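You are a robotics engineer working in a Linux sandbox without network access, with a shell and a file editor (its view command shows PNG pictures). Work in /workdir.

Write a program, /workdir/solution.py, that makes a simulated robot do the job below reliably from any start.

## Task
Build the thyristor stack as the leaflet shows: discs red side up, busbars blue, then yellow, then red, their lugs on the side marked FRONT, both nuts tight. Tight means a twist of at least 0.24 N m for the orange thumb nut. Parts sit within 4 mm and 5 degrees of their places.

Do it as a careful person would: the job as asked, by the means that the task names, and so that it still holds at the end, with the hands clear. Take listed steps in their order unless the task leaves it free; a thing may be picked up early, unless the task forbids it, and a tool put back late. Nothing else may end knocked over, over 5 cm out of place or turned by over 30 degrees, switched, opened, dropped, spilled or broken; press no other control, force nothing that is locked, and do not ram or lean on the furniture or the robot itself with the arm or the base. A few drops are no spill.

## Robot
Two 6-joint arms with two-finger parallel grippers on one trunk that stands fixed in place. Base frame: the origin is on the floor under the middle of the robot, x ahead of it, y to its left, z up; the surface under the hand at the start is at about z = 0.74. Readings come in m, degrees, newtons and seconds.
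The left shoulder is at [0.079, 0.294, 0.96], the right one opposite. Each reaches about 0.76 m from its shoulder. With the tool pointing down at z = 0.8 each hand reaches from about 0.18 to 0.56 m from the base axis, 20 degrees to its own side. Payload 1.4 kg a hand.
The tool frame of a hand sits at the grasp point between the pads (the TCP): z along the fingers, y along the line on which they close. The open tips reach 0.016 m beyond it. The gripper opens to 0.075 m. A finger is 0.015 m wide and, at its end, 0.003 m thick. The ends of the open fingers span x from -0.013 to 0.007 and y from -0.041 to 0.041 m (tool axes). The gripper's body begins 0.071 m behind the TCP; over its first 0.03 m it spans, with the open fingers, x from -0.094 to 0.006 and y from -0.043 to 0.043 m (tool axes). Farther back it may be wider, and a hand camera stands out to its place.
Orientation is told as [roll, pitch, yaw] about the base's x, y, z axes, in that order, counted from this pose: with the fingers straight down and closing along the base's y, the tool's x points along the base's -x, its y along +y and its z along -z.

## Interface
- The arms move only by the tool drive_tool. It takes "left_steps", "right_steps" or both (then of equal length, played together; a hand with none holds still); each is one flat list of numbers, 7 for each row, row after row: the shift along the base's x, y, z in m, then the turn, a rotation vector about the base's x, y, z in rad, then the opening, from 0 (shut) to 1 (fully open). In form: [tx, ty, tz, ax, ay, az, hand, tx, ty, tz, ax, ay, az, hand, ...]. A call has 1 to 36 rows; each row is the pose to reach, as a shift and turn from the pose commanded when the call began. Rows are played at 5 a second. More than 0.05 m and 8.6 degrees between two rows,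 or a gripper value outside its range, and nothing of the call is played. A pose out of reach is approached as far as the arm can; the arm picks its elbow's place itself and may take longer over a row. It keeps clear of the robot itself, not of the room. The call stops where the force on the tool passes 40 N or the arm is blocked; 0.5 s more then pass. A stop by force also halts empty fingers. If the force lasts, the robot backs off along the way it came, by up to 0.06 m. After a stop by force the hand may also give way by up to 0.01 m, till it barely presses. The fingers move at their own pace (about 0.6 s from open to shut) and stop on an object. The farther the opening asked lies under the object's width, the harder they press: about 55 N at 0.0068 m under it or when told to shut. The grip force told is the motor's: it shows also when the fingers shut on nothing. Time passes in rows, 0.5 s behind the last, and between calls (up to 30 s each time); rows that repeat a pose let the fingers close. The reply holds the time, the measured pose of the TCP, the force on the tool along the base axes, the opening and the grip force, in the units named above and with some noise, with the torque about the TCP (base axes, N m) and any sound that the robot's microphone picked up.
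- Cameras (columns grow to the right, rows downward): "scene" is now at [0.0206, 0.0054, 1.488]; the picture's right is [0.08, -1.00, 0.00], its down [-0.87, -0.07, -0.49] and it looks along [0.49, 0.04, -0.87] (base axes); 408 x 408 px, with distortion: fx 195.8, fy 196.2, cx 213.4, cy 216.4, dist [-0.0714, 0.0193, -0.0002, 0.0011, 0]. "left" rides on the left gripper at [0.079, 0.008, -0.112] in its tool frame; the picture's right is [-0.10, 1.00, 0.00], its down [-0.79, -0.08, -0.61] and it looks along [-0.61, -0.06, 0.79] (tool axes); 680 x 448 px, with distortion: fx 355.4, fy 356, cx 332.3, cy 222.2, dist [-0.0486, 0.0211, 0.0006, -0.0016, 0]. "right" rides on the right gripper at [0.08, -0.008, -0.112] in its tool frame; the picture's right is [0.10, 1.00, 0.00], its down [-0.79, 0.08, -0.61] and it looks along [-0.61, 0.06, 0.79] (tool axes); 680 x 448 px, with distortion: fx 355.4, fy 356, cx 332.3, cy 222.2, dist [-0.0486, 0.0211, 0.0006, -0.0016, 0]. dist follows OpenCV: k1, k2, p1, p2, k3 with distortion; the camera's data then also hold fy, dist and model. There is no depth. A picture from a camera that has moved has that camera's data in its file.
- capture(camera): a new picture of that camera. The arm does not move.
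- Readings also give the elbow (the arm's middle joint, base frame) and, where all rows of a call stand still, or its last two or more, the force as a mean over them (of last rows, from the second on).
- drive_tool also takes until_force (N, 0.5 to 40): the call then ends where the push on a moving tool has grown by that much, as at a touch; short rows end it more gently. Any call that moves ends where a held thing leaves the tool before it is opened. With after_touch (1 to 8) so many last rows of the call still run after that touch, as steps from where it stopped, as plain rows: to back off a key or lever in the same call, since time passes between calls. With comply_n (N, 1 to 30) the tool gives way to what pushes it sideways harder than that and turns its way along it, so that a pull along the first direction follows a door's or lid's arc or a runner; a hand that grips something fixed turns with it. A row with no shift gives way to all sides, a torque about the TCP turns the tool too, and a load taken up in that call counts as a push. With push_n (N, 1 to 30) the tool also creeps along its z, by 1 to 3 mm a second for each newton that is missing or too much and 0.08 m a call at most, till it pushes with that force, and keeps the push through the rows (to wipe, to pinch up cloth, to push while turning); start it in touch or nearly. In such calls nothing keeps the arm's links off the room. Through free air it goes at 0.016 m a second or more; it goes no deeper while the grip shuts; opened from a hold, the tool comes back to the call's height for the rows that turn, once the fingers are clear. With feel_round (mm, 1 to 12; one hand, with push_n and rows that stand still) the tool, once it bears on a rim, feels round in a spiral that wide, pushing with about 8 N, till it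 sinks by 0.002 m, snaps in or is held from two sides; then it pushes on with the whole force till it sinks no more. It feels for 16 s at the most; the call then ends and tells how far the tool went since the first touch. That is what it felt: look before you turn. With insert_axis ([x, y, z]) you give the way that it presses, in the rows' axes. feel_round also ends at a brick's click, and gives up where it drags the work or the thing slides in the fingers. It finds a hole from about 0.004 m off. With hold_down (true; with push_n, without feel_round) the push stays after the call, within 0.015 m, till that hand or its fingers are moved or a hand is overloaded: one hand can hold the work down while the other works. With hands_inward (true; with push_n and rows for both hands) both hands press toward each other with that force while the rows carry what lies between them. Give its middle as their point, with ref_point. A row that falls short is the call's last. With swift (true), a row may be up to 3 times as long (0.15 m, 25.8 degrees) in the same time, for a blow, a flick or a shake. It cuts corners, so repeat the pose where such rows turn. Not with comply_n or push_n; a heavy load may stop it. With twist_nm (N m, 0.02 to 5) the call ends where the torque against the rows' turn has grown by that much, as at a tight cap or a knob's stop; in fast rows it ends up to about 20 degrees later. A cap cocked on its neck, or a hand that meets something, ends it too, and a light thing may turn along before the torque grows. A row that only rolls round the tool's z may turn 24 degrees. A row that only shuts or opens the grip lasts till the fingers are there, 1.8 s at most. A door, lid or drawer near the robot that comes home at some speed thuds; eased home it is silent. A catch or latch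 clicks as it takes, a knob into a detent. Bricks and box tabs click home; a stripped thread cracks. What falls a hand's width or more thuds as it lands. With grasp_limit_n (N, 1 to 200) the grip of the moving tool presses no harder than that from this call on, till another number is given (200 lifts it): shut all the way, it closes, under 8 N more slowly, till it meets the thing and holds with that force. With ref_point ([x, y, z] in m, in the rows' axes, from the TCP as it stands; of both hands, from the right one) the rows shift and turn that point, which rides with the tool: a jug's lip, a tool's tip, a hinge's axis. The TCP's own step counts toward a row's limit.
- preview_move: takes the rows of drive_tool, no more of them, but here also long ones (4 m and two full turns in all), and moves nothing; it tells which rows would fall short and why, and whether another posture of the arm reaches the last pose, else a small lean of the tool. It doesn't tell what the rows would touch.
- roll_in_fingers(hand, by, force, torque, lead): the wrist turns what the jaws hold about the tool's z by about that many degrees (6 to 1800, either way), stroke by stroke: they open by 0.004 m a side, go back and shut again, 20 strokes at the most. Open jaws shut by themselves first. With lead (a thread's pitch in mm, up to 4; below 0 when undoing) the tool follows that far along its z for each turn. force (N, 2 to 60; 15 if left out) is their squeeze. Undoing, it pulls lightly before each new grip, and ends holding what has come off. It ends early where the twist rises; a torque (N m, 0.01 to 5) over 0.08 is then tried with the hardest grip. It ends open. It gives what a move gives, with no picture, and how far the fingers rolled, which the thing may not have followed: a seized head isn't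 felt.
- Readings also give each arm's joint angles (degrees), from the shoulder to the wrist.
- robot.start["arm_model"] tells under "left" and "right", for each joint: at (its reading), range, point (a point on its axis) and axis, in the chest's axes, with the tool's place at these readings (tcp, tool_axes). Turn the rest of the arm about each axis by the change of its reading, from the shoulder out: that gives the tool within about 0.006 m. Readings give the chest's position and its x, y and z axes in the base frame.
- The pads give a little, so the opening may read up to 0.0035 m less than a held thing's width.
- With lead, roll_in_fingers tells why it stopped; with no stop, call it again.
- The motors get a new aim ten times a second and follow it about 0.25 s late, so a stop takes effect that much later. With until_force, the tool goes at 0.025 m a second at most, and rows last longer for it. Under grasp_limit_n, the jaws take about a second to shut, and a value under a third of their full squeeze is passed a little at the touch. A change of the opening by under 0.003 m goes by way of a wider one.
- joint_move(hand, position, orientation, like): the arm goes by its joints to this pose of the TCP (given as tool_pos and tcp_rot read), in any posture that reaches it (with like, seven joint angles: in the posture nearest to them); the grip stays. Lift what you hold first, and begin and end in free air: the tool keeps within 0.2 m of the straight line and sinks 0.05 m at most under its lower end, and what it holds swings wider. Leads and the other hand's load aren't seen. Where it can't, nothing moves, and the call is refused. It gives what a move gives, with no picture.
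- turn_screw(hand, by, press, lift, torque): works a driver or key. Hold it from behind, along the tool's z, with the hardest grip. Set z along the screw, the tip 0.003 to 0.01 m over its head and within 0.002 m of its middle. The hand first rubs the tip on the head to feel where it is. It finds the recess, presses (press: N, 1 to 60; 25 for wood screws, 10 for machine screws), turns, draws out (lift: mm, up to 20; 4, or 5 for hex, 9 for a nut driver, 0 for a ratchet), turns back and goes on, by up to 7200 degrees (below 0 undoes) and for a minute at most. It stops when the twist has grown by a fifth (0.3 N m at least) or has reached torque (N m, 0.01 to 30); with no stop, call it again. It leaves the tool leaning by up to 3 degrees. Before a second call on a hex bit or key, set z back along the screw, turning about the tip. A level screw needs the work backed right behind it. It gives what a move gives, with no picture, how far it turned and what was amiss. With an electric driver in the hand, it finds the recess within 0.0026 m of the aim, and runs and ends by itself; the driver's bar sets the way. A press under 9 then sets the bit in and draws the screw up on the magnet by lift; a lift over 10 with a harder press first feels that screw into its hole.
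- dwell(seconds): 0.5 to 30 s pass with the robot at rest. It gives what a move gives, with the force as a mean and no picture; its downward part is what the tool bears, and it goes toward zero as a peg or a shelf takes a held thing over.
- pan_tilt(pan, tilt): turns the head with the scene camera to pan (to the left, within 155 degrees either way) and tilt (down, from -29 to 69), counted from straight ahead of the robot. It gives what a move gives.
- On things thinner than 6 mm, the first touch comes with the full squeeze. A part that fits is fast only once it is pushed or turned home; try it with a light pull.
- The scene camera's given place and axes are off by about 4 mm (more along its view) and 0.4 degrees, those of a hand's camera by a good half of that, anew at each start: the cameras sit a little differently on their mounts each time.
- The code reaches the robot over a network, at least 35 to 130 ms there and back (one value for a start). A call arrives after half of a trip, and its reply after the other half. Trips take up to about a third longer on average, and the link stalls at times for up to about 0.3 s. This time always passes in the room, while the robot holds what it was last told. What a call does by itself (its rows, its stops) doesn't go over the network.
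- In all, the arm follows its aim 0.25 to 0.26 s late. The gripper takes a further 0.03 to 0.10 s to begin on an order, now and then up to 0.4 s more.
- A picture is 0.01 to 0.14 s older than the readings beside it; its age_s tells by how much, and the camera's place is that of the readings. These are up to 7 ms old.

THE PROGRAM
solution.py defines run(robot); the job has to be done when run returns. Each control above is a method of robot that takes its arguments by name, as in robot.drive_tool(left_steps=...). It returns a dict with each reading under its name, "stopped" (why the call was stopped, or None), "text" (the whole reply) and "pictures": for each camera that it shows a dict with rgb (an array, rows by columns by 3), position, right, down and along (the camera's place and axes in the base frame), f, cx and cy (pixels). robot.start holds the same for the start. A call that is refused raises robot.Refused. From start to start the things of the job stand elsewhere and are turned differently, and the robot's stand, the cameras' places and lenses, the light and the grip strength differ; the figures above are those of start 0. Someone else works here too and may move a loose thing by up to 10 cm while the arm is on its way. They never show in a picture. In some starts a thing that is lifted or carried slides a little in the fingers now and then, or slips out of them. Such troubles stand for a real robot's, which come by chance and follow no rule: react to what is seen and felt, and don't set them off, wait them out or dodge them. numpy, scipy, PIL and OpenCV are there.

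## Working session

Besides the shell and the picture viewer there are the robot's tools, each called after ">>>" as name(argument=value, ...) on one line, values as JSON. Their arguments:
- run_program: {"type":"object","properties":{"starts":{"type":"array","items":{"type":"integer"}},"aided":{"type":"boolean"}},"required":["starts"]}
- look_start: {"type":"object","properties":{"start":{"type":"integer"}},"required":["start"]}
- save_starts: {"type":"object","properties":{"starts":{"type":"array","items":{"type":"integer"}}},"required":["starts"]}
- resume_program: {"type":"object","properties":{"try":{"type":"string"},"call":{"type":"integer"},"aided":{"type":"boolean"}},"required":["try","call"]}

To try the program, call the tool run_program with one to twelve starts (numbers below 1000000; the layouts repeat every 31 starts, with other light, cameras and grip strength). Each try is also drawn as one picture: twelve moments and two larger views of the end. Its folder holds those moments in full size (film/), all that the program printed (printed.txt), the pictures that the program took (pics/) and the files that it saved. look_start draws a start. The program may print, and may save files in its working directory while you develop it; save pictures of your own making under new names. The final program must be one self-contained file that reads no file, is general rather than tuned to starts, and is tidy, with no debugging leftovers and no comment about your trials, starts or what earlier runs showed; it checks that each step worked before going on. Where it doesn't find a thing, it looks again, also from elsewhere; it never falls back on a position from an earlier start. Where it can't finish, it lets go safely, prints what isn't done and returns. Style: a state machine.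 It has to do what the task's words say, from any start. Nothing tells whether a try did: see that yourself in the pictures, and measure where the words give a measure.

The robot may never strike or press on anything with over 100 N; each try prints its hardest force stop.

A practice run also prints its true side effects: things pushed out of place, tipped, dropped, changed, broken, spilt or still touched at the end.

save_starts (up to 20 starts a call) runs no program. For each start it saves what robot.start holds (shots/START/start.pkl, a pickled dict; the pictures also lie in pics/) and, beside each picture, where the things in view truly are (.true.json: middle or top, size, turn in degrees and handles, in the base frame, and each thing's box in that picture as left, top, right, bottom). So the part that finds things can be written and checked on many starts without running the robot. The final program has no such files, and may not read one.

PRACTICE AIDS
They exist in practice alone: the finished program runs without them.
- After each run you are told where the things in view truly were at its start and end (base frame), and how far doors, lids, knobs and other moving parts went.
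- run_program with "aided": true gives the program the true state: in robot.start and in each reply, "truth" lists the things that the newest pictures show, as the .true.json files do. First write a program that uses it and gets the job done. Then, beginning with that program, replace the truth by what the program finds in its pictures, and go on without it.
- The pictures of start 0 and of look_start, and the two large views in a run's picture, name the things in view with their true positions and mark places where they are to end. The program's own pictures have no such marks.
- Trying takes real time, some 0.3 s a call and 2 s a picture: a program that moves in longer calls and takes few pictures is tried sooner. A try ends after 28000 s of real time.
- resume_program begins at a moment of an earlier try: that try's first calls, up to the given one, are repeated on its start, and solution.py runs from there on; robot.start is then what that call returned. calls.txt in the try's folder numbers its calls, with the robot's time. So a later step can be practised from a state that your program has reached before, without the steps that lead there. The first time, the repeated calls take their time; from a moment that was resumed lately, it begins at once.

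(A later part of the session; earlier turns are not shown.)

```bash
cd /workdir; cat src/h_planner.py
```

```text
# ---------------------------------------------------------------- planning

CLEAR, TIPS, HOVER = 15 * MM, 6 * MM, 30 * MM
TO_TAKE, TO_LEAVE = 15 * MM, 7 * MM
Hold = namedtuple('Hold', 'cost arm grip place')
Move = namedtuple('Move', 'cost thing arm grip width goal final hold')
Haul = namedtuple('Haul', 'cost thing arm twin tool way')
TRAIL, NOTCH, TOPPLES = 68 * MM, 7 * DEG, 68 * DEG


def move_between(cost, thing, take, place, final):
    """Take a thing by a hold, and put it at a place: in the stack (final), or on the bench."""
    twin, (grip, width, _) = inv(thing.world()) @ take.place, thing.shape.grips[take.grip]
    return Move(cost, thing, take.arm, twin @ grip, width, place @ inv(twin), final, take)


def raised(T, height):
    """Tool poses, drawn upward within the plane of the fingers."""
    up = EZ - T[..., :3, 1] * T[..., 2:3, 1]
    return shift(*(height * up / norm(up)[..., None]).T) @ T


def trailed(T, way):
    """Where a thing comes to lie when it is pulled a way along the bench by its hole at +x."""
    bearing = np.arctan2(way[..., 1], way[..., 0])
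    swing = 2 * np.arctan(np.tan(wrap(yaw_of(T) - bearing) / 2) * np.exp(-norm(way) / TRAIL))
    return shift(*(carry(T, HOLES)[1] + way).T) @ turn(2, bearing + swing) @ shift(-ROD_X)


def swept(move):
    """Points near the bench that the hand and the thing take up in a move."""
    if isinstance(move, Haul):
        start, ways = move.thing.world() @ move.twin, np.linspace(0 * EZ, move.way, 8)
        places, tools, opening = trailed(start, ways), shift(*ways.T) @ start @ move.tool, 0.0
    else:
        places, opening = np.array([move.thing.world(), move.goal]), opened(move.width, TO_TAKE)
        tools = places @ move.grip
    points = np.vstack([*carry(tools, np.vstack(move.arm.gripper.corners(opening))),
                        *carry(places, move.thing.shape.clumps[:, 0])])
    return points[points[:, 2] < TABLE + 45 * MM]


def cheapest(moves):
    return min(filter(None, moves), key=lambda move: move.cost, default=None)


def crowding(gap):
    """The cost of a clearance."""
    return np.where(gap > 3 * MM, 25 * MM / np.maximum(gap, MM) - 25 * MM / FAR, np.inf)


def strain(q):
    """The cost of a posture that is stretched or twisted."""
    return np.exp(-q[:, 2] / (22 * DEG)) * 2 + abs(q[:, 4:]).sum(1) * 0.3


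def opened(width, extra):
    return min(width + extra, FULL_OPENING)


class Planner:
    def __init__(self, room, arms):
        self.room, self.arms, self.random, self.whim = room, arms, np.random.default_rng(1), 0.0

    def gaps(self, arm, T, opening=None):
        """Clearance of an arm and its load at the tool poses T; below zero out of reach."""
        q, ok = arm.hand.joints(T, 2 * DEG, 11 * DEG)
        out, things = np.full(len(T), -1.0), self.room.others(arm.held)
        if ok.any():
            opening = arm.opening if opening is None else opening
            gaps = [self.room.gap(arm, q[ok], opening, things), apart(balls(arm.hand.frames(q[ok])), arm.partner.balls())]
            if arm.held:
                load = T[ok] @ arm.held.T
                gaps += [self.room.gap_of(arm.held.shape, load, things),
                         self.room.over_bench(carry(load, arm.held.shape.corners)).min(1),
                         self.room.inside(load[:, :3, 3]),
                         (norm(carry(load, arm.held.shape.corners)[:, :, None] - arm.partner.balls())
                          - BALL_RADII).min((1, 2))]
            out[ok] = np.min(gaps, 0)
        return out

    def route(self, arm, goal, opening):
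        """Via poses that lead to a goal through free air: a roadmap whose edges are checked as needed."""
        ends = np.array([arm.aimed(), goal])
        end_gaps = self.gaps(arm, ends, opening)

        def free(A, B, clear):
            T = between(A, B, int(2.5 * length(A, B)) + 2)
            need = np.minimum(clear, np.min([gap - 2 * MM + 0.4 * clear * length(end, T)
                                             for gap, end in zip(np.maximum(end_gaps, -0.05), ends)], 0))
            return (self.gaps(arm, T, opening) >= need).all()

        if free(*ends, CLEAR):
            return [goal]
        for count, scatter, clear in ((120, 0.05, CLEAR), (400, 0.1, CLEAR), (400, 0.12, CLEAR / 2)):
            t = np.clip(self.random.uniform(-0.4, 1.4, (count, 1)), 0, 1)
            vias = arm.hand.frames(arm.aim + t * (arm.hand.joints(goal)[0] - arm.aim))[:, 6]
            inward = arm.hand.place[:3, 3] + 0.2 * EZ - vias[:, :3, 3]
            vias[:, :3, 3] += (self.random.normal(size=(count, 3)) * scatter * self.random.random((count, 1))
                               + inward * self.random.uniform(0, 0.4, (count, 1))
                               + EZ * self.random.uniform(0, 0.15, (count, 1)))
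            nodes = np.concatenate([ends, vias[self.gaps(arm, vias, opening) > clear + 3 * MM][:150]])
            i, j = grid(np.arange(len(nodes)), np.arange(len(nodes)))
            cost, checked = (length(nodes[i], nodes[j]) + 1.5).reshape(len(nodes), -1), set()
            for _ in range(250):
                total, before = dijkstra(cost, indices=1, return_predecessors=True)
                if np.isinf(total[0]):
                    break
                path = [0]
                while path[-1] != 1:
                    path.append(before[path[-1]])
                for a, b in zip(path, path[1:]):
                    if (a, b) not in checked and not free(nodes[a], nodes[b], clear):
                        cost[a, b] = cost[b, a] = np.inf
                        break
                    checked.add((a, b))
                else:
                    return list(nodes[path[1:]])
        raise Trouble(f'the {arm.side} arm finds no free way')

    def way_out(self, arm, T, opening):
        """The pose that is best drawn back to from T, with the fingers moving in their own plane."""
        back = np.cross(T[:3, 1], EZ)
        angles = np.array([0, 25, 50, 70, 85, -25, -50]) * DEG
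        back *= -np.sign(back @ (T[:3, 2] - T[:3, 0])) / norm(back)
        steps = np.outer(np.cos(angles), EZ) + np.outer(np.sin(angles), back)
        distances = np.arange(1, 16) * 10 * MM
        poses = shift(*(steps[:, None] * distances[:, None]).reshape(-1, 3).T) @ T
        gaps, shut = (self.gaps(arm, poses, each).reshape(len(steps), -1) for each in (opening, 0.0))
        score = gaps[:, :5].mean(1, keepdims=True) + np.minimum.accumulate(gaps, 1) + np.minimum(gaps, shut)
        return poses[(score + steps[:, 2:] * MM - 0.03 * distances - (distances < 35 * MM)).argmax()]

    def viewpoint(self, arm, points, things, work=None, above=0.0, facing=EZ):
        """A pose from which an arm's camera sees the points, clear of the partner's work poses."""
        count, uniform, target = 900, self.random.uniform, points.mean(0)
        bearing = np.arctan2(*(target - arm.hand.place[:3, 3])[1::-1])
        T = tool_axes(bearing + uniform(-1.1, 1.1, count), uniform(-10, 62, count) * DEG, uniform(-0.3, 0.3, count))
        rays = np.c_[uniform(-0.6, 0.6, count), uniform(-0.45, 0.1, count), np.ones(count)]
        rays *= (uniform(0.2, 0.44, count) / norm(rays))[:, None]
        T[:, :3, 3] = target - carry(T @ arm.eye.T, rays[:, None])[:, 0]
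        if work is not None:
            T[0] = arm.aimed()
        T = T[(T[:, 2, 3] > TABLE + 0.06) & (carry(T, np.vstack(arm.gripper.corners(0.0)))[..., 2].min(1) > TABLE + above)]
        T = T[self.gaps(arm, T, 0.0) >= FAR]
        blockers = [moved_solids(thing.world(), thing.shape.solids) for thing in things] + [Fingers.solids]
        partner = arm.partner
        if work is not None:
            busy = balls(partner.hand.frames(partner.hand.joints(work)[0]))
            T = T[apart(balls(arm.hand.frames(arm.hand.joints(T)[0])), busy) > 2 * FAR]
        for pose in [partner.hand.world()] if work is None else work[:2]:
            blockers.append(moved_solids(pose, partner.gripper.solids(partner.opening, False)))
        if not len(T):
            raise Trouble(f'the {arm.side} arm finds no place to look from')
        blockers, own = np.concatenate(blockers), moved_solids(inv(arm.eye.T), arm.gripper.solids(0.0, True))
        scores = []
        for pose in T[:120]:
            V = inv(pose @ arm.eye.T)
            shown = arm.picture.shows(carry(V, points), np.concatenate([own, moved_solids(V, blockers)]))
            sight = carry(V, target[None])[0]
            score = shown.mean() - 0.8 * norm(sight) - 0.004 * length(arm.aimed(), pose)
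            if work is None:
                score -= 0.4 * (V[:3, :3] @ facing @ sight) / norm(sight)
            else:
                other = target - (work[0] @ partner.eye.T)[:3, 3]
                score -= 0.3 * abs(V[:3, :3] @ other @ sight) / norm(other) / norm(sight)
                score -= 0.5 * max(0.45 + V[:3, 2] @ sight / norm(sight), 0)
            scores.append(score + 0.05 * (length(arm.aimed(), pose) < 0.01))
        return T[np.argmax(scores)]

    def effort(self, arm, T, opening, things, lift):
        """The cost of coming down from a height to each of the tool poses T, among some things."""
        gap, cost = np.full(len(T), FAR), 6 * T[:, 2, 1] ** 2
        gap[~arm.hand.joints(T)[1] | (abs(T[:, 2, 1]) > 0.8)], worst = 0, np.zeros(len(T))
        for height in sorted({0, lift / 3, lift}):
            alive = np.nonzero(gap > 3 * MM)[0]
            if len(alive):
                joints, reached = arm.hand.joints(raised(T[alive], height))
                gap[alive] = np.minimum(gap[alive], self.room.gap(arm, joints, opening, things, TIPS) * reached)
                worst[alive] = np.maximum(worst[alive], strain(joints))
        return cost + crowding(gap) + worst

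    def rate(self, arm, shape, places, grips, things, extra, lift):
        """The least cost of holding a thing at each place by each grip, and the twin of the place that has it."""
        tools = np.array([shape.grips[k][0] for k in grips])
        widths = np.array([shape.grips[k][1] for k in grips])
        T = places[:, None, None] @ shape.twins[None, None] @ tools[None, :, None]
        cost = np.zeros(T.shape[:3])
        for width in np.unique(widths):
            poses = T[:, widths == width]
            cost[:, widths == width] = self.effort(arm, poses.reshape(-1, 4, 4), opened(width, extra), things,
                                                   lift).reshape(poses.shape[:3])
        return cost.min(2), places[:, None] @ shape.twins[cost.argmin(2)]

    def free_spots(self, thing, count):
        """Poses in which a thing could lie on the bench with room round it."""
        room, shape = self.room, thing.shape
        points = self.random.choice(room.patches, 12 * count) + self.random.uniform(-25, 25, (12 * count, 3)) * MM
        spots = shift(*points.T[:2], TABLE) @ turn(2, self.random.uniform(-np.pi, np.pi, len(points)))
        spots = spots[(room.margin(shape, spots) > 15 * MM) & room.within_reach(points, 0.68)]
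        return spots[room.gap_of(shape, spots, room.others(thing)) > 10 * MM][:count]

    def holds(self, thing, place, extra, lift, things, loosely=False):
        """The ways to hold a thing at a place, the best first. Loosely, it may hang a little askew or high."""
        shape, found = thing.shape, []
        for arm in self.arms:
            places, costs = [place], [0]
            if loosely:
                across = np.cross(place[:3, 3] - arm.hand.place[:3, 3], EZ)
                for tilt, high, cost in ((3, 0.8, 1), (6, 1.6, 2.5), (0, 3, 3), (0, 6, 6)):
                    places.append(stepped(place, np.r_[high * MM * EZ, tilt * DEG * across / norm(across)]))
                    costs.append(cost)
            cost, twins = self.rate(arm, shape, np.array(places), range(len(shape.grips)), things, extra, lift)
            cost += np.add.outer(costs, [grip[2] + self.whim * self.random.random() for grip in shape.grips])
            found += [Hold(cost[n, k], arm, k, twins[n, k]) for k, n in enumerate(cost.argmin(0)) if cost[n, k] < np.inf]
        return sorted(found, key=lambda hold: hold.cost)

    def takes(self, thing):
        """The ways to take a thing from the bench, or out of the stack, where it is gripped as if it lay level."""
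        T, others = thing.world(), self.room.others(thing)
        if thing.parent is None:
            return self.holds(thing, T, TO_TAKE, HOVER, others)
        return self.holds(thing, shift(*T[:3, 3]) @ turn(2, yaw_of(T)), TO_LEAVE, 10 * MM, others, not thing.shape.symmetry)

    def best_at(self, thing, spots, holds, extra):
        """For each spot, the least cost of going on with one of the holds, that hold, and the spot's twin for it."""
        best = [(np.inf, None, None)] * len(spots)
        for arm in self.arms:
            own = [hold for hold in holds if hold.arm is arm][:6]
            if own and len(spots):
                cost, twins = self.rate(arm, thing.shape, spots, [hold.grip for hold in own],
                                        self.room.others(thing), extra, HOVER)
                cost += [hold.cost for hold in own]
                best = [min(old, (cost[n, k], own[k], twins[n, k]), key=lambda entry: entry[0])
                        for n, (old, k) in enumerate(zip(best, cost.argmin(1)))]
        return best

    def transfer(self, thing, leaves, patience):
        """The next move toward one of the holds at a thing's seat: straight there, or to a spot for a better grip."""
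        shape, takes = thing.shape, self.takes(thing)
        moves = [move_between(take.cost + leave.cost - shape.grips[take.grip][2], thing, take, leave.place, True)
                 for take in takes for leave in leaves if (take.arm, take.grip) == (leave.arm, leave.grip)]
        direct = min([move.cost for move in moves], default=np.inf)
        if takes and leaves and direct > leaves[0].cost + patience + 1:
            spots = self.free_spots(thing, 400 if shape.symmetry else 50)
            onward = np.array([entry[0] for entry in self.best_at(thing, spots, leaves, TO_TAKE)])
            good = np.argsort(onward)[:60 if shape.symmetry else 10]
            for n, (cost, take, place) in zip(good, self.best_at(thing, spots[good], takes, TO_LEAVE)):
                if onward[n] + cost < np.inf:
                    way = norm(place[:3, 3] - thing.world()[:3, 3])
                    moves.append(move_between(onward[n] + patience + 0.3 * cost + 2 * way, thing, take, place, False))
        return cheapest(moves)

    def put_away(self, thing, points):
        """A move that takes a thing away from some points."""
        spots = self.free_spots(thing, 150 if thing.shape.symmetry else 50)
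        spots = spots[norm(spots[:, None, :2, 3] - points[:, :2]).min(1) > thing.shape.radius + 25 * MM]
        moves = [move_between(cost + 10 * norm(place[:3, 3] - thing.world()[:3, 3]), thing, take, place, False)
                 for cost, take, place in self.best_at(thing, spots, self.takes(thing), TO_LEAVE) if take]
        return cheapest(moves)

    def put_back(self, move):
        """A move that sets a held thing down, where one of the hands can take it again."""
        if move.hold is None:
            return move
        thing, spots = move.thing, self.free_spots(move.thing, 300 if move.thing.shape.symmetry else 50)
        twin = thing.shape.grips[move.hold.grip][0] @ inv(move.grip)
        return cheapest(move._replace(cost=cost + 3 * norm(place[:3, 3] - thing.middle()), goal=place @ twin, final=False)
                        for cost, take, place in self.best_at(thing, spots, [move.hold], TO_TAKE) if cost < np.inf)

    def right(self, thing):
        """A move that takes a thing any way it can be taken, and lays it down as upright as the hand can turn it."""
        room, shape, others, count = self.room, thing.shape, self.room.others(thing), 40000
        skin, uniform = shape.clumps.reshape(-1, 3), self.random.uniform
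        patches, moves = room.patches[room.within_reach(room.patches, 0.62)], []
        space = np.min([room.inside(patches) - 25 * MM, room.from_walls(patches)]
                       + [norm(patches[:, None] - carry(other.world(), other.shape.clumps[:, 0])).min(1) for other in others], 0)
        for arm in self.arms:
            for grips, width, costs in shape.pinches:
                opening = opened(width, TO_TAKE)
                clear = arm.gripper.distance(carry(inv(grips), skin), opening, 0).min(1) > 4 * MM
                grips = shape.twins[:, None] @ grips[clear]
                costs = costs[clear] + self.effort(arm, (thing.world() @ grips).reshape(-1, 4, 4), opening, others,
                                                   HOVER).reshape(grips.shape[:2])
                usable = np.nonzero(costs.min(0, initial=np.inf) < np.inf)[0]
                if not len(usable):
                    continue
                k, n = self.random.choice(usable, count), self.random.choice(len(patches), count)
                grip, fall = grips[costs.argmin(0)[k], k], uniform(0, 1, count) ** 3 * 30 * MM
                T = (turn(2, uniform(-np.pi, np.pi, count)) @ turn(0, uniform(-0.9, 0.9, count) ** 3)
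                     @ tool_axes(0, uniform(-75, 95, count) * DEG) @ inv(grip))
                corners = carry(T, shape.corners)
                T[:, :3, 3] = patches[n] - corners.mean(1) * [1, 1, 0] + np.outer(fall - corners[..., 2].min(1), EZ)
                tilt = np.arccos(np.clip(T[:, 2, 2], -1, 1))
                cost = (costs.min(0)[k] + tilt / (12 * DEG) + 10 * (tilt > TOPPLES) + fall / (8 * MM)
                        + np.maximum(shape.radius + 15 * MM - space[n], 0) / (4 * MM))
                best = np.argsort(np.where(arm.hand.joints(T @ grip)[1], cost, np.inf))[:2500]
                best = best[(tilt[best] < 100 * DEG) & (room.gap_of(shape, T[best], others) > 8 * MM)]
                if len(best):
                    cost = cost[best] + self.effort(arm, T[best] @ grip[best], opening, others, HOVER)
                    at = best[cost.argmin()]
                    moves.append(Move(cost.min() + self.whim * self.random.random(), thing, arm, grip[at], width, T[at],
                                      False, None))
        return cheapest(move for move in moves if move.cost < np.inf)

    def stroke(self, arm, nut, place, grip):
        """The longest clockwise run of turns of a nut at a place that a grip can follow, and its cost."""
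        away = np.arctan2(*(arm.hand.place[:3, 3] - place[:3, 3])[1::-1])
        turns = turn(2, away + np.pi - yaw_of(place @ grip) - np.arange(0, 2 * np.pi, NOTCH))
        q, ok = arm.hand.joints(place @ turns @ grip, 6 * DEG, 22 * DEG)
        if ok.any():
            ok[ok] = self.room.gap(arm, q[ok], 42 * MM, self.room.others(nut), TIPS) > 7 * MM
        runs = ndimage.label(ok)[0]
        run = np.nonzero(ok & (runs == np.bincount(runs, ok).argmax()))[0]
        if len(run) < 6:
            return turns[:1], np.inf
        run = run[max(len(run) - 15, 0) // 2:][:15]
        return turns[run], 60 / len(run) + 2 * strain(q[run]).mean()

    def wrenches(self, nut, place):
        """The ways to hold a nut on its rod for turning, the best first."""
        found = []
        for arm in self.arms:
            for k, (grip, _, cost) in enumerate(nut.shape.grips):
                turns, effort = self.stroke(arm, nut, place, grip)
                found.append(Hold(cost + effort + self.whim * self.random.random(), arm, k, place @ turns[0]))
        return sorted([hold for hold in found if hold.cost < np.inf], key=lambda hold: hold.cost)

    def hooks(self, arm, thing, hole):
        """Poses in which the corner of the shut fingertips dips into a hole, with their costs, the best first."""
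        count, uniform = 2500, self.random.uniform
        bearing = np.arctan2(*(hole - arm.hand.place[:3, 3])[1::-1])
        roll = uniform(-1, 1, count) * uniform(0, 1.7, count)
        T = tool_axes(bearing + uniform(-0.6, 0.6, count), uniform(25, 72, count) * DEG, roll)
        corners = carry(T, TIP)
        T[:, :3, 3] = hole - 3 * MM * EZ - corners[np.arange(count), corners[..., 2].argmin(1)]
        q, ok = arm.hand.joints(T)
        T, q, roll = T[ok][:400], q[ok][:400], roll[ok][:400]
        if not len(T):
            return []
        cost = crowding(self.room.gap(arm, q, 0.0, self.room.others(thing), TIPS)) + strain(q) + 2 * roll ** 2
        cost[~arm.hand.joints(shift(z=HOVER) @ T)[1]] = np.inf
        return [(cost[n], T[n]) for n in np.argsort(cost)[:3] if cost[n] < np.inf]

    def haul(self, thing):
        """The best way to pull a thing that no grip reaches to where one does."""
        room, shape, found = self.room, thing.shape, []
        others, bearings = room.others(thing), around(18)
        ways = bearings[:, None] * np.arange(1, 15)[:, None] * 10 * MM
        for twin in shape.twins if shape.symmetry and thing.parent is None and thing.T[2, 2] > 0.9 else []:
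            T = thing.world() @ twin
            hooks = [(cost, arm, tool) for arm in self.arms
                     for cost, tool in self.hooks(arm, thing, carry(T, HOLES)[1] + shape.height * EZ)]
            if not hooks:
                continue
            spots = trailed(T, ways.reshape(-1, 3))
            gaps = room.gap_of(shape, spots, others).reshape(ways.shape[:2])
            free = room.margin(shape, spots).reshape(gaps.shape) > min(room.margin(shape, T) - 3 * MM, 15 * MM)
            free &= gaps > min(room.gap_of(shape, T[None], others)[0] - 2 * MM, 5 * MM)
            onward = np.full(gaps.shape, np.inf)
            ends = np.logical_and.accumulate(free, 1) & (np.arange(gaps.shape[1]) % 2 == 1)
            grips = np.argsort([cost for _, _, cost in shape.grips])
            if ends.any():
                places = spots[ends.ravel()]
                onward[ends] = 25 * np.min([norm(places[:, :2, 3] - arm.hand.place[:2, 3]) for arm in self.arms], 0)
                onward[ends] += np.min([np.minimum(self.rate(arm, shape, places, grips[::2], others, TO_TAKE, 0)[0], 8)
                                        for arm in self.arms], (0, 2))
            for cost, arm, tool in hooks:
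                q, ok = arm.hand.joints(shift(*ways[free].T) @ tool)
                gap = np.zeros(free.shape)
                gap[free] = ok * room.gap(arm, q, 0.0, others, TIPS)
                total = cost + onward + 8 * norm(ways) + crowding(np.minimum.accumulate(np.minimum(gap, gaps + 5 * MM), 1))
                best = np.unravel_index(total.argmin(), total.shape)
                if total[best] < np.inf:
                    found.append(Haul(total[best], thing, arm, twin, inv(T) @ tool, ways[best]))
        return cheapest(found)
```

```bash
cd /workdir; sed -n 1,330p src/m_job.py
```

```text
# ---------------------------------------------------------------- the job

NUT = 'thumb nut'
LEAFLET = ['insulator', 'blue busbar', 'cooling block', 'disc', 'yellow busbar', 'cooling block', 'disc',
           'red busbar', 'cooling block', 'insulator', 'clamp bar', NUT, NUT]
APPROACH, PRESS = 12 * MM, 4.0
PITCH, LEAD_IN, NEAR_BAR = 1.25 * MM, 5.5 * MM, 0.6 * MM
LIGHT_GRIP, FIRM_GRIP, FULL_GRIP = 10, 35, 200
SNUG, TIGHT = 0.22, 0.42
MOST_FAILURES, MOST_DETOURS, MOST_STROKES = 8, 12, 45


class Job:
    """A state machine: each state does one step, checks it, and names the next state."""

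    def __init__(self, robot):
        self.robot, self.belief = robot, Belief()
        self.shapes = {shape.name: shape for shape in (
            foot_shape(), disc_shape(), block_shape(), insulator_shape(), bar_shape(), nut_shape(),
            busbar_shape('blue', -22), busbar_shape('yellow', 0), busbar_shape('red', 22), rest_shape())}
        self.arms = left, right = [Arm(robot, self.belief, side) for side in ('left', 'right')]
        left.partner, right.partner = right, left
        stock = [shape for name, shape in self.shapes.items() for _ in range(LEAFLET.count(name) or 1)]
        self.room = Room(self.belief, stock, np.array([arm.hand.place[:3, 3] for arm in self.arms]))
        self.eyes, self.planner = Eyes(self.belief, self.room), Planner(self.room, self.arms)
        self.foot, self.stack, self.to_turn, self.move = self.room.things[0], [], [], None
        self.views = self.detours = self.failures = self.strokes = 0
        for arm in self.arms:
            self.eyes.calibrate(arm, arm.picture)

    # ------------------------------------------------------------ helpers

    def travel(self, arm, goal, opening=None):
        """Bring an arm to a pose through free air, slowly where it is tight."""
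        opening = arm.opening if arm.held else arm.asked if opening is None else opening
        tight = self.planner.gaps(arm, goal[None], opening)[0] < CLEAR
        entry = self.planner.way_out(arm, goal, opening) if tight else goal
        if length(arm.aimed(), entry) > 0.02 or abs(opening - arm.opening) > 3 * MM:
            arm.follow(self.planner.route(arm, entry, opening), 0.6 if arm.held else 1.0,
                       opening=None if arm.held else opening)
        if tight:
            arm.settle(entry, 3 * MM, tries=2)
            arm.follow([goal], 0.3)

    def make_way(self, arm, work):
        """Send the other arm home if it stands near the poses that this one will work in."""
        busy = balls(arm.hand.frames(arm.hand.joints(np.array(work))[0]))
        if apart(arm.partner.balls(), busy)[0] < 2 * FAR:
            self.travel(arm.partner, arm.partner.home, 0.0)

    def watch(self, arm, points, work):
        """Let the other hand's camera look at some points while this arm works in some poses."""
        others = self.room.others(self.move.thing)
        self.travel(arm.partner, self.planner.viewpoint(arm.partner, points, others, work), 0.0)

    def inspect(self, arm, points, **how):
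        """Send the other arm home, and bring this one's camera to where it sees some points."""
        self.travel(arm.partner, arm.partner.home, 0.0)
        self.travel(arm, self.planner.viewpoint(arm, points, self.room.others(), **how), 0.0)

    def seat(self):
        """The frame that the next part is laid by, its place in that frame, and the height it comes down from."""
        foot, shape = self.foot, self.shapes[LEAFLET[len(self.stack) - 1]]
        if shape.name == NUT:
            taken = self.stack[-1].shape.name == NUT
            return foot, shift(-np.sign(self.stack[-1].T[0, 3]) * ROD_X if taken else -ROD_X, 0, ROD_TOP), 7 * MM
        if not shape.symmetry:
            return self.stack[-1], shift(z=self.stack[-1].shape.height), 7 * MM
        height = sum(thing.shape.height for thing in self.stack)
        return foot, shift(z=height), ROD_TOP + 4 * MM - height

    def hold(self, move):
        """The thing now rides with the hand; it may slide, and swing about the line between the pads."""
        arm, G = move.arm, move.grip
        swing = np.r_[np.cross(carry(G, PAD)[0], G[:3, 1]), G[:3, 1]] * 3 * DEG
        slack = adjoint(G) * [2 * MM, 0.5 * MM, 2 * MM, 0.8 * DEG, 0, 0.8 * DEG]
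        self.belief.put(move.thing, inv(G), np.c_[slack, swing], arm.hand)
        move.thing.slack = 3 * np.c_[slack, swing]
        arm.held, arm.hand.load, arm.gripped = move.thing, move.thing.shape.weight, arm.opening
        arm.load_point = carry(inv(G), move.thing.shape.middle[None])

    def raise_clear(self, arm):
        """Lift the held thing over its neighbours, or off the rods."""
        thing = arm.held
        holes = carry(inv(self.foot.world()) @ thing.world(), HOLES * (thing.shape.symmetry > 0))
        if thing.shape.name != NUT and norm((holes[:, None] - HOLES)[..., :2]).min() < 12 * MM:
            height = ROD_TOP + 15 * MM - holes[:, 2].min()
        else:
            height = np.clip(TABLE + 0.3 - thing.world()[2, 3], 0, HOVER + 10 * MM)
        poses = shift(z=np.linspace(0, max(height, 0), 9)) @ arm.aimed()
        reached = np.logical_and.accumulate(arm.hand.joints(poses, DEG, 8 * DEG)[1]).sum()
        arm.follow([poses[max(reached - 1, 0)]], 0.25, force=thing.shape.weight * EZ)

    def release(self, arm, T, sigma, parent=None):
        """The held thing now lies at T."""
        thing, arm.held, arm.hand.load = arm.held, None, 0.0
        thing.slack = None
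        self.belief.put(thing, T, thing.free(sigma), parent)

    def let_go(self, arm, T, sigma, parent=None):
        """Hand the weight over, open the fingers a little and draw back."""
        opening = opened(self.move.width, TO_LEAVE if self.move.hold else TO_TAKE)
        self.release(arm, T, sigma, parent)
        arm.play(np.tile(arm.aim, (3, 1)), force=0 * EZ)
        arm.fingers(opening, grasp_limit_n=FULL_GRIP)
        arm.follow([self.planner.way_out(arm, arm.aimed(), opening)], 0.3)

    def withdraw(self, arm):
        """Let go of whatever is between the fingers, and back out of a tight place."""
        opening = opened(arm.opening, TO_LEAVE) if arm.asked < arm.opening - 2 * MM else arm.asked
        arm.play(np.tile(arm.aim, (4, 1)), opening, force=0 * EZ, grasp_limit_n=FULL_GRIP)
        if self.planner.gaps(arm, arm.aimed()[None], opening)[0] < FAR:
            arm.follow([self.planner.way_out(arm, arm.aimed(), opening)], 0.3)

    def wiggle(self, arm, place, radius):
        """Let the held thing rub round a place, so that it finds its way in."""
        k = np.arange(1, 25)
        size = radius * np.sin(np.pi * k / 24).clip(0) ** 0.7
        twist = turn(2, 0.6 * size / ROD_X * np.sin(0.55 * k) * (arm.held.shape.symmetry > 0))
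        poses = place @ shift(size * np.cos(0.9 * k), size * np.sin(0.9 * k)) @ twist @ inv(arm.held.T)
        arm.play(arm.hand.joints(poses)[0])

    # ------------------------------------------------------------ states: finding things

    def head_pictures(self):
        yield self.robot.capture(camera='scene')['pictures']['scene']
        for pan in (0, 30, -30):
            self.robot.pan_tilt(pan=pan, tilt=58)
            yield self.robot.capture(camera='scene')['pictures']['scene']

    def survey(self):
        """Measure the bench with the head camera, and again when the arms are out of its way."""
        eyes = self.eyes
        if not eyes.find_mat(self.robot.start['pictures']['scene']) and not any(map(eyes.find_mat, self.head_pictures())):
            raise Trouble('the bench is not seen')
        for arm in self.arms:
            homes = shift(0.26, arm.sign * np.arange(0.36, 0.15, -0.04), 1.02) @ tool_axes(0.0, 10 * DEG)
            gaps = self.room.from_walls(balls(arm.hand.frames(arm.hand.joints(homes)[0]))) - BALL_RADII
            arm.home = homes[np.minimum(gaps.min(1), 40 * MM).argmax()]
            self.travel(arm, arm.home, 0.0)
        for data in self.head_pictures():
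            if eyes.find_mat(data) and eyes.find_leaflet(data):
                break
        self.room.search_anew()
        return self.search

    def search(self):
        """Look at one more part of the bench, till all is found or all is seen. At first each hand looks twice."""
        room, lost, owed = self.room, self.room.lost(), self.room.looks_owed()
        if not (lost and owed.any()) and (self.stack or self.views >= 4):
            self.views = 0
            return self.choose if self.stack else self.read_foot
        last = lost[0].middle() if lost and self.stack else room.patches.mean(0) * [1, 0, 1]
        arm = sorted(self.arms, key=lambda arm: -np.sign(last[1]) * arm.sign)[self.views // 2 % 2]
        distances = norm(room.patches[:, None] - room.patches)
        cost = norm(room.patches[:, :2] - last[:2]) + 0.5 * norm(room.patches - arm.hand.place[:3, 3])
        best = (cost - 0.03 * np.sqrt((distances < 0.07) @ owed ** 2) + (owed == 0)).argmin()
        self.views += 1
        room.visits += distances[best] < 0.09
        self.inspect(arm, room.patches[distances[best] < (0.09 if self.stack else 0.16)][::3] + 0.025 * EZ,
                     above=0.22 if self.foot.lost() else 0.06, facing=EZ + 0.4 * around(7)[3 * self.views % 7])
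        self.eyes.look_round(arm)
        return self.search

    def read_foot(self):
        """The front of the foot is its lettered side: the near one, unless that is blank."""
        foot = self.foot
        if foot.lost():
            raise Trouble('the foot is not found')
        face = np.stack(grid(spaced(-56, 56, 1), [-38], spaced(5, 11, 1)), 1) * MM
        arm = min(self.arms, key=lambda arm: (inv(foot.T) @ arm.hand.place)[1, 3])
        self.inspect(arm, carry(foot.T, face[::29]), above=0.05, facing=-foot.T[:3, 1])
        lettered = self.eyes.lettered(arm, carry(foot.T, face)) if foot in self.eyes.look(arm) else None
        if lettered is None:
            raise Trouble('the side of the foot is not seen')
        if not lettered:
            self.belief.put(foot, foot.T @ turn(2, np.pi), spread(2, 0.2, 0.15, 2))
        self.stack.append(foot)
        return self.choose

    # ------------------------------------------------------------ states: stacking

    def leaves(self, part, things):
        """The ways to hold a part at its seat, among some things."""
        base, place, lift = self.seat()
        seat, shape = base.world() @ place, part.shape
        if shape.name == NUT:
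            return self.planner.wrenches(part, seat)
        return self.planner.holds(part, seat, TO_LEAVE, lift + APPROACH, things, not shape.symmetry)

    def plan(self, part):
        """The next move of a part toward its seat."""
        return self.planner.transfer(part, self.leaves(part, self.room.others(part)), 2 + 3 * self.detours)

    def make_room(self, part):
        """Think loose things away, the nearest first, till the part can be moved; then clear that way."""
        room, planner = self.room, self.planner
        centre = part.middle() if self.leaves(part, room.others(part)) else self.foot.middle()
        loose = [thing for thing in room.others(part, *self.stack) if thing.shape.grips]
        loose.sort(key=lambda thing: norm(thing.middle() - centre) - thing.shape.radius)
        for count in (1, 3, len(loose)):
            room.thought_away = loose[:count]
            move = self.plan(part) or not planner.takes(part) and (planner.haul(part) or planner.right(part))
            room.thought_away = []
            if move:
                points = swept(move)
                gaps = {thing: thing.shape.field(carry(inv(thing.world()), points)).min() for thing in loose[:count]}
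                for thing in sorted(gaps, key=gaps.get)[:3]:
                    clearing = gaps[thing] < 30 * MM and (planner.put_away(thing, points) or planner.haul(thing))
                    if clearing:
                        return clearing

    def best_move(self, parts):
        stuck = [part for part in parts if not self.planner.takes(part)]
        return (cheapest(self.plan(part) for part in parts if part not in stuck)
                or cheapest(self.planner.haul(part) or self.planner.right(part) for part in stuck)
                or cheapest(map(self.make_room, parts)))

    def choose(self):
        """Plan the next move of the part that the leaflet asks for; one that lies askew comes first."""
        if not self.stack or self.room.lost() and self.room.looks_owed().any():
            return self.search
        if self.foot.lost():
            raise Trouble('the foot is not found')
        if self.to_turn:
            return self.reach_nut
        if len(self.stack) > len(LEAFLET):
            return self.finish
        name = LEAFLET[len(self.stack) - 1]
        parts = [thing for thing in self.room.others(*self.stack) if thing.shape.name == name]
        if not parts:
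            raise Trouble(f'the {name} is not found')
        self.eyes.moved = False
        self.move = self.best_move([part for part in parts if part.askew()])
        if self.move is None and not any(part.parent for part in parts):
            self.move = self.best_move([part for part in parts if not part.askew()])
        if self.move is None or self.detours > MOST_DETOURS:
            raise Trouble(f'no way was found to bring the {name} to the stack')
        return self.haul if isinstance(self.move, Haul) else self.fetch

    def as_planned(self, arm, thing, tool):
        """Look from over a thing: it must be seen, and nothing may have been moved since the plan was made."""
        seen = thing in self.eyes.look(arm)
        if not seen and thing.parent is None and not thing.lost():
            self.room.lose(thing)
            raise Trouble(f'the {thing.shape.name} is not seen')
        return not thing.lost() and not self.eyes.moved and length(arm.aimed(), tool(HOVER)) < 1.2

    def haul(self):
        """Dip the shut fingertips into a hole of a thing that lies too far off, and pull it nearer."""
        _, thing, arm, twin, hook, way = self.move

        def tool(height):
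            return shift(z=height) @ thing.world() @ twin @ hook

        self.make_way(arm, [tool(0), shift(*way) @ tool(0.1)])
        self.travel(arm, tool(HOVER), 0.0)
        if not self.as_planned(arm, thing, tool):
            return self.choose
        arm.settle(tool(12 * MM), 2 * MM, tries=3)
        self.eyes.look(arm)
        arm.settle(tool(7 * MM), 1.2 * MM)
        arm.load_point, start = PAD, tool(0)
        arm.follow([start], 0.15)
        arm.exert(-PRESS * EZ)
        before = carry(arm.hand.world(), PAD)[0]
        arm.follow([shift(*way) @ start], 0.15, force=0.6 * (PRESS + thing.shape.weight) * way / norm(way) - PRESS * EZ)
        arm.aim = arm.hand.q
        arm.exert(0 * EZ)
        gone = (carry(arm.hand.world(), PAD)[0] - before) * [1, 1, 0]
        self.belief.put(thing, trailed(thing.world() @ twin, gone) @ inv(twin), spread(8, 0.3, 0.3, 15))
        arm.follow([self.planner.way_out(arm, arm.aimed(), 0.0)], 0.3)
        self.eyes.look(arm)
        self.detours += 1
        return self.choose

    def fetch(self):
        move = self.move
        arm, thing = move.arm, move.thing

        def tool(height):
            return raised(thing.world() @ move.grip, height)

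        self.make_way(arm, [tool(0), tool(0.1), move.goal @ move.grip, shift(z=0.1) @ move.goal @ move.grip])
        self.travel(arm, tool(HOVER), opened(move.width, TO_TAKE if thing.parent is None else TO_LEAVE))
        if not self.as_planned(arm, thing, tool):
            return self.choose
        surprise = length(arm.aimed(), tool(HOVER))
        arm.settle(tool(HOVER - 10 * MM), 2 * MM, tries=3)
        if surprise > 0.07:
            self.eyes.look(arm)
        arm.follow([tool(1.5 * MM)], 0.25)
        arm.settle(tool(0), 1.5 * MM, tries=3)
        arm.fingers(0.0)
        if not -5 * MM < arm.opening - move.width < 2.5 * MM:
            raise Trouble(f'the fingers missed the {thing.shape.name}')
        self.hold(move)
        self.raise_clear(arm)
        self.eyes.look(arm)
        return self.bring if move.final else self.set_aside

    def set_aside(self):
        """Put the held thing down on the bench, to be taken with another grip. If tilted, it falls flat by itself."""
        move = self.move
        arm, thing = move.arm, move.thing
        tool, lowest = move.goal @ move.grip, carry(move.goal, thing.shape.corners)[:, 2].min()
        droop = max(lowest - carry(tool @ thing.T, thing.shape.corners)[:, 2].min(), 0)
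        self.make_way(arm, [tool, shift(z=0.1) @ tool])
        self.travel(arm, shift(z=HOVER + droop) @ tool)
        arm.settle(shift(z=12 * MM + droop) @ tool, 3 * MM, tries=2)
        arm.follow([shift(z=-2 * MM) @ tool], 0.15)
        self.let_go(arm, move.goal, spread(3, 0.3, 0.3, 3))
        if move.hold is None:
            self.room.lose(thing)
        self.eyes.look(arm)
        self.detours += 1
        return self.choose

    def bring(self):
        """Carry the held part over its seat, with the other hand's camera watching."""
        move, (base, place, lift) = self.move, self.seat()
        arm, thing = move.arm, move.thing
        self.place = inv(base.world()) @ move.goal
        self.place[:2, 3] = place[:2, 3]
        if thing.shape.symmetry:
            self.place = place @ turn(2, np.pi * round(yaw_of(self.place) / np.pi))
        places = shift(z=np.array([lift, 0, lift / 2, lift + 0.04])) @ base.world() @ self.place
        points = np.vstack([*carry(places[[0, 0, 1]], thing.shape.clumps[::3, 0]),
                            carry(places[0], HOLES - 0.02 * EZ)])
        work = places @ inv(thing.T)
```

```bash
cd /workdir; sed -n 330,600p src/m_job.py; cat src/z_run.py
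```

```text
        work = places @ inv(thing.T)
        work = np.concatenate([work, [arm.aimed(), self.planner.way_out(arm, work[1], arm.opening)]])
        if thing.shape.name == NUT:
            turns = self.planner.stroke(arm, thing, places[1], move.grip)[0]
            work = np.concatenate([work, places[1] @ turns @ move.grip])
        self.watch(arm, points, work)
        self.travel(arm, shift(z=APPROACH) @ work[0])
        return self.thread if thing.shape.name == NUT else self.lower

    def over_seat(self, height):
        return shift(z=height) @ self.seat()[0].world() @ self.place

    def marks(self):
        return HOLES if self.move.thing.shape.symmetry else HOLES * 0.3

    def short_of(self, height):
        """How far the held part hangs above a height over its seat."""
        return (carry(self.move.thing.world(), self.marks()) - carry(self.over_seat(height), self.marks()))[:, 2].max()

    def line_up(self):
        lift, arm, thing = self.seat()[2], self.move.arm, self.move.thing
        for height, tolerance in ((lift + 5 * MM, 2 * MM), (lift, 0.8 * MM)):
            seen = self.eyes.look(arm.partner) + self.eyes.look(arm)
            if not set(seen) & set(self.stack) or length(thing.world(), self.over_seat(height)) > 2:
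                raise Trouble('the stack is not seen under the part')
            arm.settle(self.over_seat(height) @ inv(thing.T), tolerance, carry(thing.T, self.marks()))

    def sink(self, height, allowed, pace):
        """Let the held part down to a height over its seat, working it in where it catches."""
        arm, thing = self.move.arm, self.move.thing
        arm.follow([self.over_seat(height) @ inv(thing.T)], pace)
        for radius in (2 * MM, 4 * MM):
            if self.short_of(height) > allowed:
                self.wiggle(arm, self.over_seat(height), radius)
        if self.short_of(height) > allowed:
            self.eyes.look(arm.partner)
            self.eyes.look(arm)
            if self.short_of(height) > allowed:
                raise Trouble(f'the {thing.shape.name} does not go down')

    def lower(self):
        """Line the part up with its seat, let it down, and let go."""
        lift = self.seat()[2]
        self.line_up()
        for height, pace in ((lift - 12 * MM, 0.12), (lift - 45 * MM, 0.2)):
            if height > 5 * MM:
                self.sink(height, 4 * MM, pace)
        self.sink(-2.5 * MM, 4 * MM, 0.2 if lift > 20 * MM else 0.12)
        if not self.move.thing.shape.symmetry:
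            self.wiggle(self.move.arm, self.over_seat(-2.5 * MM), 2.5 * MM)
        self.let_go(self.move.arm, self.seated(), spread(1.5, 1.5, 2, 2), self.foot)
        self.belief.loosen(self.foot, spread(0.5, 0, 0, 0.5))
        return self.check

    def seated(self):
        base, level, _ = self.seat()
        return inv(self.foot.world()) @ base.world() @ level @ turn(2, yaw_of(self.place))

    def sits(self, thing):
        off = inv(self.seated()) @ thing.T
        return norm(off[:2, 3]) < 3.5 * MM and abs(off[2, 3]) < 2 * MM and off[2, 2] > np.cos(3.5 * DEG)

    def check(self):
        """See that the part sits in its place; in doubt, look again from nearer. If not, it is taken up again."""
        arm, thing = self.move.arm, self.move.thing
        if thing in self.eyes.look(arm) + self.eyes.look(arm.partner) and self.sits(thing):
            return self.done_with(thing)
        self.belief.put(thing, self.seated(), thing.free(spread(2, 1.5, 3, 3)), self.foot)
        seen, matches, thing.slack = [], [0], thing.free(PUSH)
        for viewer in (arm, arm.partner):
            self.inspect(viewer, carry(thing.world(), thing.shape.spots[:, :3] + thing.shape.spots[:, 3:6] * MM),
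                         facing=EZ - self.foot.T[:3, 1])
            seen += self.eyes.look(viewer)
            matches += np.equal(*self.eyes.colours(viewer, thing)).tolist()
        thing.slack = None
        if thing not in seen and np.mean(matches) < 0.3:
            self.room.lose(thing)
            raise Trouble(f'the {thing.shape.name} is not on the stack')
        if not self.sits(thing):
            raise Trouble(f'the {thing.shape.name} does not sit in its place')
        return self.done_with(thing)

    def done_with(self, thing):
        self.stack.append(thing)
        self.detours = self.failures = self.strokes = self.planner.whim = 0
        return self.choose

    # ------------------------------------------------------------ states: the nuts

    def thread(self):
        """Slip the held nut over the end of its rod, and give it a first turn."""
        (foot, place, _), arm, nut = self.seat(), self.move.arm, self.move.thing
        self.line_up()
        self.sink(-LEAD_IN - 2 * MM, 5 * MM, 0.1)
        arm.exert(-0.7 * EZ)
        start = self.over_seat(-LEAD_IN)
        turns = self.planner.stroke(arm, nut, start, self.move.grip)[0]
        arm.play(arm.hand.joints(start @ turns @ inv(nut.T))[0], grasp_limit_n=LIGHT_GRIP)
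        self.let_go(arm, shift(z=-LEAD_IN) @ place, spread(0.3, 1, 0.3, 0), foot)
        if nut not in self.eyes.look(arm) + self.eyes.look(arm.partner):
            self.inspect(arm, carry(nut.world(), nut.shape.clumps[:, 0]))
            if nut not in self.eyes.look(arm) and np.equal(*self.eyes.colours(arm, nut)).sum() < 3:
                self.room.lose(nut)
                raise Trouble('the nut is not on its rod')
        self.to_turn.append(nut)
        return self.done_with(nut)

    def rod_place(self, nut):
        return self.foot.world() @ shift(np.sign(nut.T[0, 3]) * ROD_X, 0, nut.T[2, 3])

    def on_nut(self, turns):
        return self.rod_place(self.move.thing) @ turns @ self.move.grip

    def bar(self):
        return self.stack[LEAFLET.index('clamp bar') + 1]

    def over_bar(self, nut):
        """How far a nut stands over the clamp bar, were that level."""
        return nut.T[2, 3] - self.bar().T[2, 3] - self.bar().shape.height

    def reach_nut(self):
        """Put the open fingers round a nut on its rod, with the other hand's camera watching."""
        nut = self.to_turn[0]
        holds = self.planner.wrenches(nut, self.rod_place(nut))
        if not holds:
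            raise Trouble('no hand can turn the nut')
        arm, (grip, width, cost) = holds[0].arm, nut.shape.grips[holds[0].grip]
        self.move = Move(cost, nut, arm, grip, width, nut.world(), True, holds[0])
        self.turns = self.planner.stroke(arm, nut, self.rod_place(nut), grip)[0]
        work = self.on_nut(self.turns[::-1])
        points = np.vstack([carry(thing.world(), thing.shape.clumps[:, 0]) for thing in (nut, nut, self.bar())])
        self.watch(arm, points, np.concatenate([work[[-1]], work, [arm.aimed(), shift(z=0.05) @ work[-1]]]))
        self.travel(arm, shift(z=HOVER) @ work[-1], opened(width, TO_TAKE))
        nut.slack, self.strokes = nut.free(spread(0.5, 3, 2, 0)), 0
        self.eyes.look(arm.partner)
        self.eyes.look(arm)
        arm.follow([self.on_nut(self.turns[0])], 0.2)
        arm.load_point = PAD
        return self.run_down if self.over_bar(nut) > NEAR_BAR or len(self.stack) <= len(LEAFLET) else self.tighten

    def twist(self, turns, grip, torque, press=0.0):
        """Take hold of the nut, turn it, let go and go back. Tells how far it turned if it came to a stop."""
        arm, nut, opening = self.move.arm, self.move.thing, opened(self.move.width, 11 * MM)
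        self.strokes += 1
        if self.strokes > MOST_STROKES:
            raise Trouble('the nut does not come tight')
        arm.settle(self.on_nut(turns[0]), 2 * MM, tries=2)
        arm.fingers(0.0, grasp_limit_n=grip)
        if not -5 * MM < arm.opening - self.move.width < 2.5 * MM:
            raise Trouble('the fingers missed the nut')
        start = arm.hand.world()
        stop = arm.play(arm.hand.joints(self.on_nut(turns[1:]))[0], force=-press * EZ, twist_nm=torque)
        turned = -step_between(start, arm.hand.world())[5]
        nut.T[2, 3] -= min(PITCH * turned / (2 * np.pi), self.over_bar(nut) + NEAR_BAR)
        self.belief.loosen(self.foot, spread(0.2, 0, 0, 0.2))
        if press:
            arm.exert(0 * EZ)
        arm.fingers(opening, grasp_limit_n=FULL_GRIP)
        back = self.turns[0] @ turn(2, np.linspace(-turned, 0, int(abs(turned) / NOTCH) + 2))
        arm.play(arm.hand.joints(self.on_nut(back))[0])
        return turned if stop else None

    def run_down(self):
        """Quick strokes with a light grip. The first nut must stop short of the clamp bar, or it would tip it."""
        nut, alone = self.move.thing, len(self.stack) <= len(LEAFLET)
        for _ in range(3):
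            if alone and self.over_bar(nut) < NEAR_BAR:
                return self.leave_nut
            press = 1.0 if nut.T[2, 3] > ROD_TOP - LEAD_IN - MM else 0.0
            if self.twist(self.turns, LIGHT_GRIP, SNUG, press) is not None or self.over_bar(nut) < -NEAR_BAR / 2:
                return self.leave_nut if alone else self.tighten
        self.eyes.look(self.move.arm.partner)
        return self.run_down

    def tighten(self):
        """Turn slowly with a firm grip up to the torque; a second go must find the nut tight already."""
        slowly = self.turns[0] @ turn(2, -np.arange(37) * 0.8 * DEG)
        for _ in range(3):
            turned = self.twist(slowly, FIRM_GRIP, TIGHT)
            if turned is None:
                break
            if turned < 6 * DEG:
                return self.leave_nut
        return self.run_down

    def leave_nut(self):
        """Draw back, and see that the nut is down. If it had to be tightened, the other one is tried again."""
        arm, nut = self.move.arm, self.move.thing
        arm.follow([self.planner.way_out(arm, arm.aimed(), arm.opening)], 0.3)
        self.belief.loosen(nut, spread(0, 1, 0, 0))
        self.eyes.look(arm)
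        self.eyes.look(arm.partner)
        nut.slack = None
        if self.over_bar(nut) > 3 * NEAR_BAR:
            raise Trouble('the nut is not down on the clamp bar')
        self.to_turn = [other for other in self.stack[-2:]
                        if other.shape is nut.shape and other is not nut and self.strokes > 1]
        return self.choose

    # ------------------------------------------------------------ states: troubles and the end

    def react(self, trouble):
        print(f'Trouble: {trouble}.')
        self.failures += 1
        self.planner.whim = min(self.failures, 3)
        return self.recover if self.failures <= MOST_FAILURES else self.give_up

    def recover(self):
        """Back out of a step that went wrong. A part in the hand gets another go, or is put down to be taken anew."""
        if not len(self.room.patches):
            return self.survey
        for arm in self.arms:
            if arm.dropped():
                return self.after_drop
            if arm.held:
                self.raise_clear(arm)
                self.eyes.look(arm)
                if self.failures > 1:
                    self.travel(arm.partner, arm.partner.home, 0.0)
                if self.move.final and self.failures % 3 and not self.foot.lost():
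                    return self.bring
                self.move = self.planner.put_back(self.move) or self.move
                return self.bring if self.move.final else self.set_aside
        for arm in self.arms:
            self.withdraw(arm)
        for arm in sorted(self.arms, key=lambda arm: length(arm.aimed(), arm.home)):
            self.travel(arm, arm.home, 0.0)
        if self.room.lost():
            self.room.search_anew()
        return self.choose

    def after_drop(self):
        """A part has slipped out. Over its seat it may have fallen into place; otherwise it must be sought."""
        arm, thing = self.move.arm, self.move.thing
        over_seat = self.move.final and norm((thing.world() - self.move.goal)[:2, 3]) < 12 * MM
        if over_seat and thing.shape.name != NUT:
            self.release(arm, self.seated(), spread(3, 2, 4, 3), self.foot)
            self.withdraw(arm)
            return self.check
        self.release(arm, thing.world(), np.zeros(6))
        self.room.lose(thing)
        self.withdraw(arm)
        return self.choose

    def give_up(self):
        """Put down what is held, draw back, and tell what is left undone."""
        for arm in [arm for arm in self.arms if arm.home is not None]:
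            with suppress(Trouble):
                if arm.held and not arm.dropped():
                    self.raise_clear(arm)
                    self.move = self.planner.put_back(self.move) or self.move._replace(final=True)
                    if not self.move.final:
                        self.set_aside()
            with suppress(Trouble):
                if arm.held and not arm.dropped():
                    poses = shift(z=-np.arange(60) * 5 * MM) @ arm.aimed()
                    arm.follow([poses[np.argmin(self.planner.gaps(arm, poses) > 2 * MM)]], 0.2)
            with suppress(Trouble):
                arm.held = None
                self.withdraw(arm)
                self.travel(arm, arm.home)
        missing = LEAFLET[max(len(self.stack) - 1, 0):]
        print(f'Not done. Not on the stack: {", ".join(missing) or "nothing"}. '
              f'Nuts not tight: {missing.count(NUT) + len(self.to_turn)}.')

    def finish(self):
        for arm in self.arms:
            self.travel(arm, arm.home)
        print('The stack is built, and both nuts are tight.')
def run(robot):
    job = Job(robot)
    state = job.survey
    while state:
        try:
            state = state()
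        except Trouble as trouble:
            state = job.react(trouble)
```

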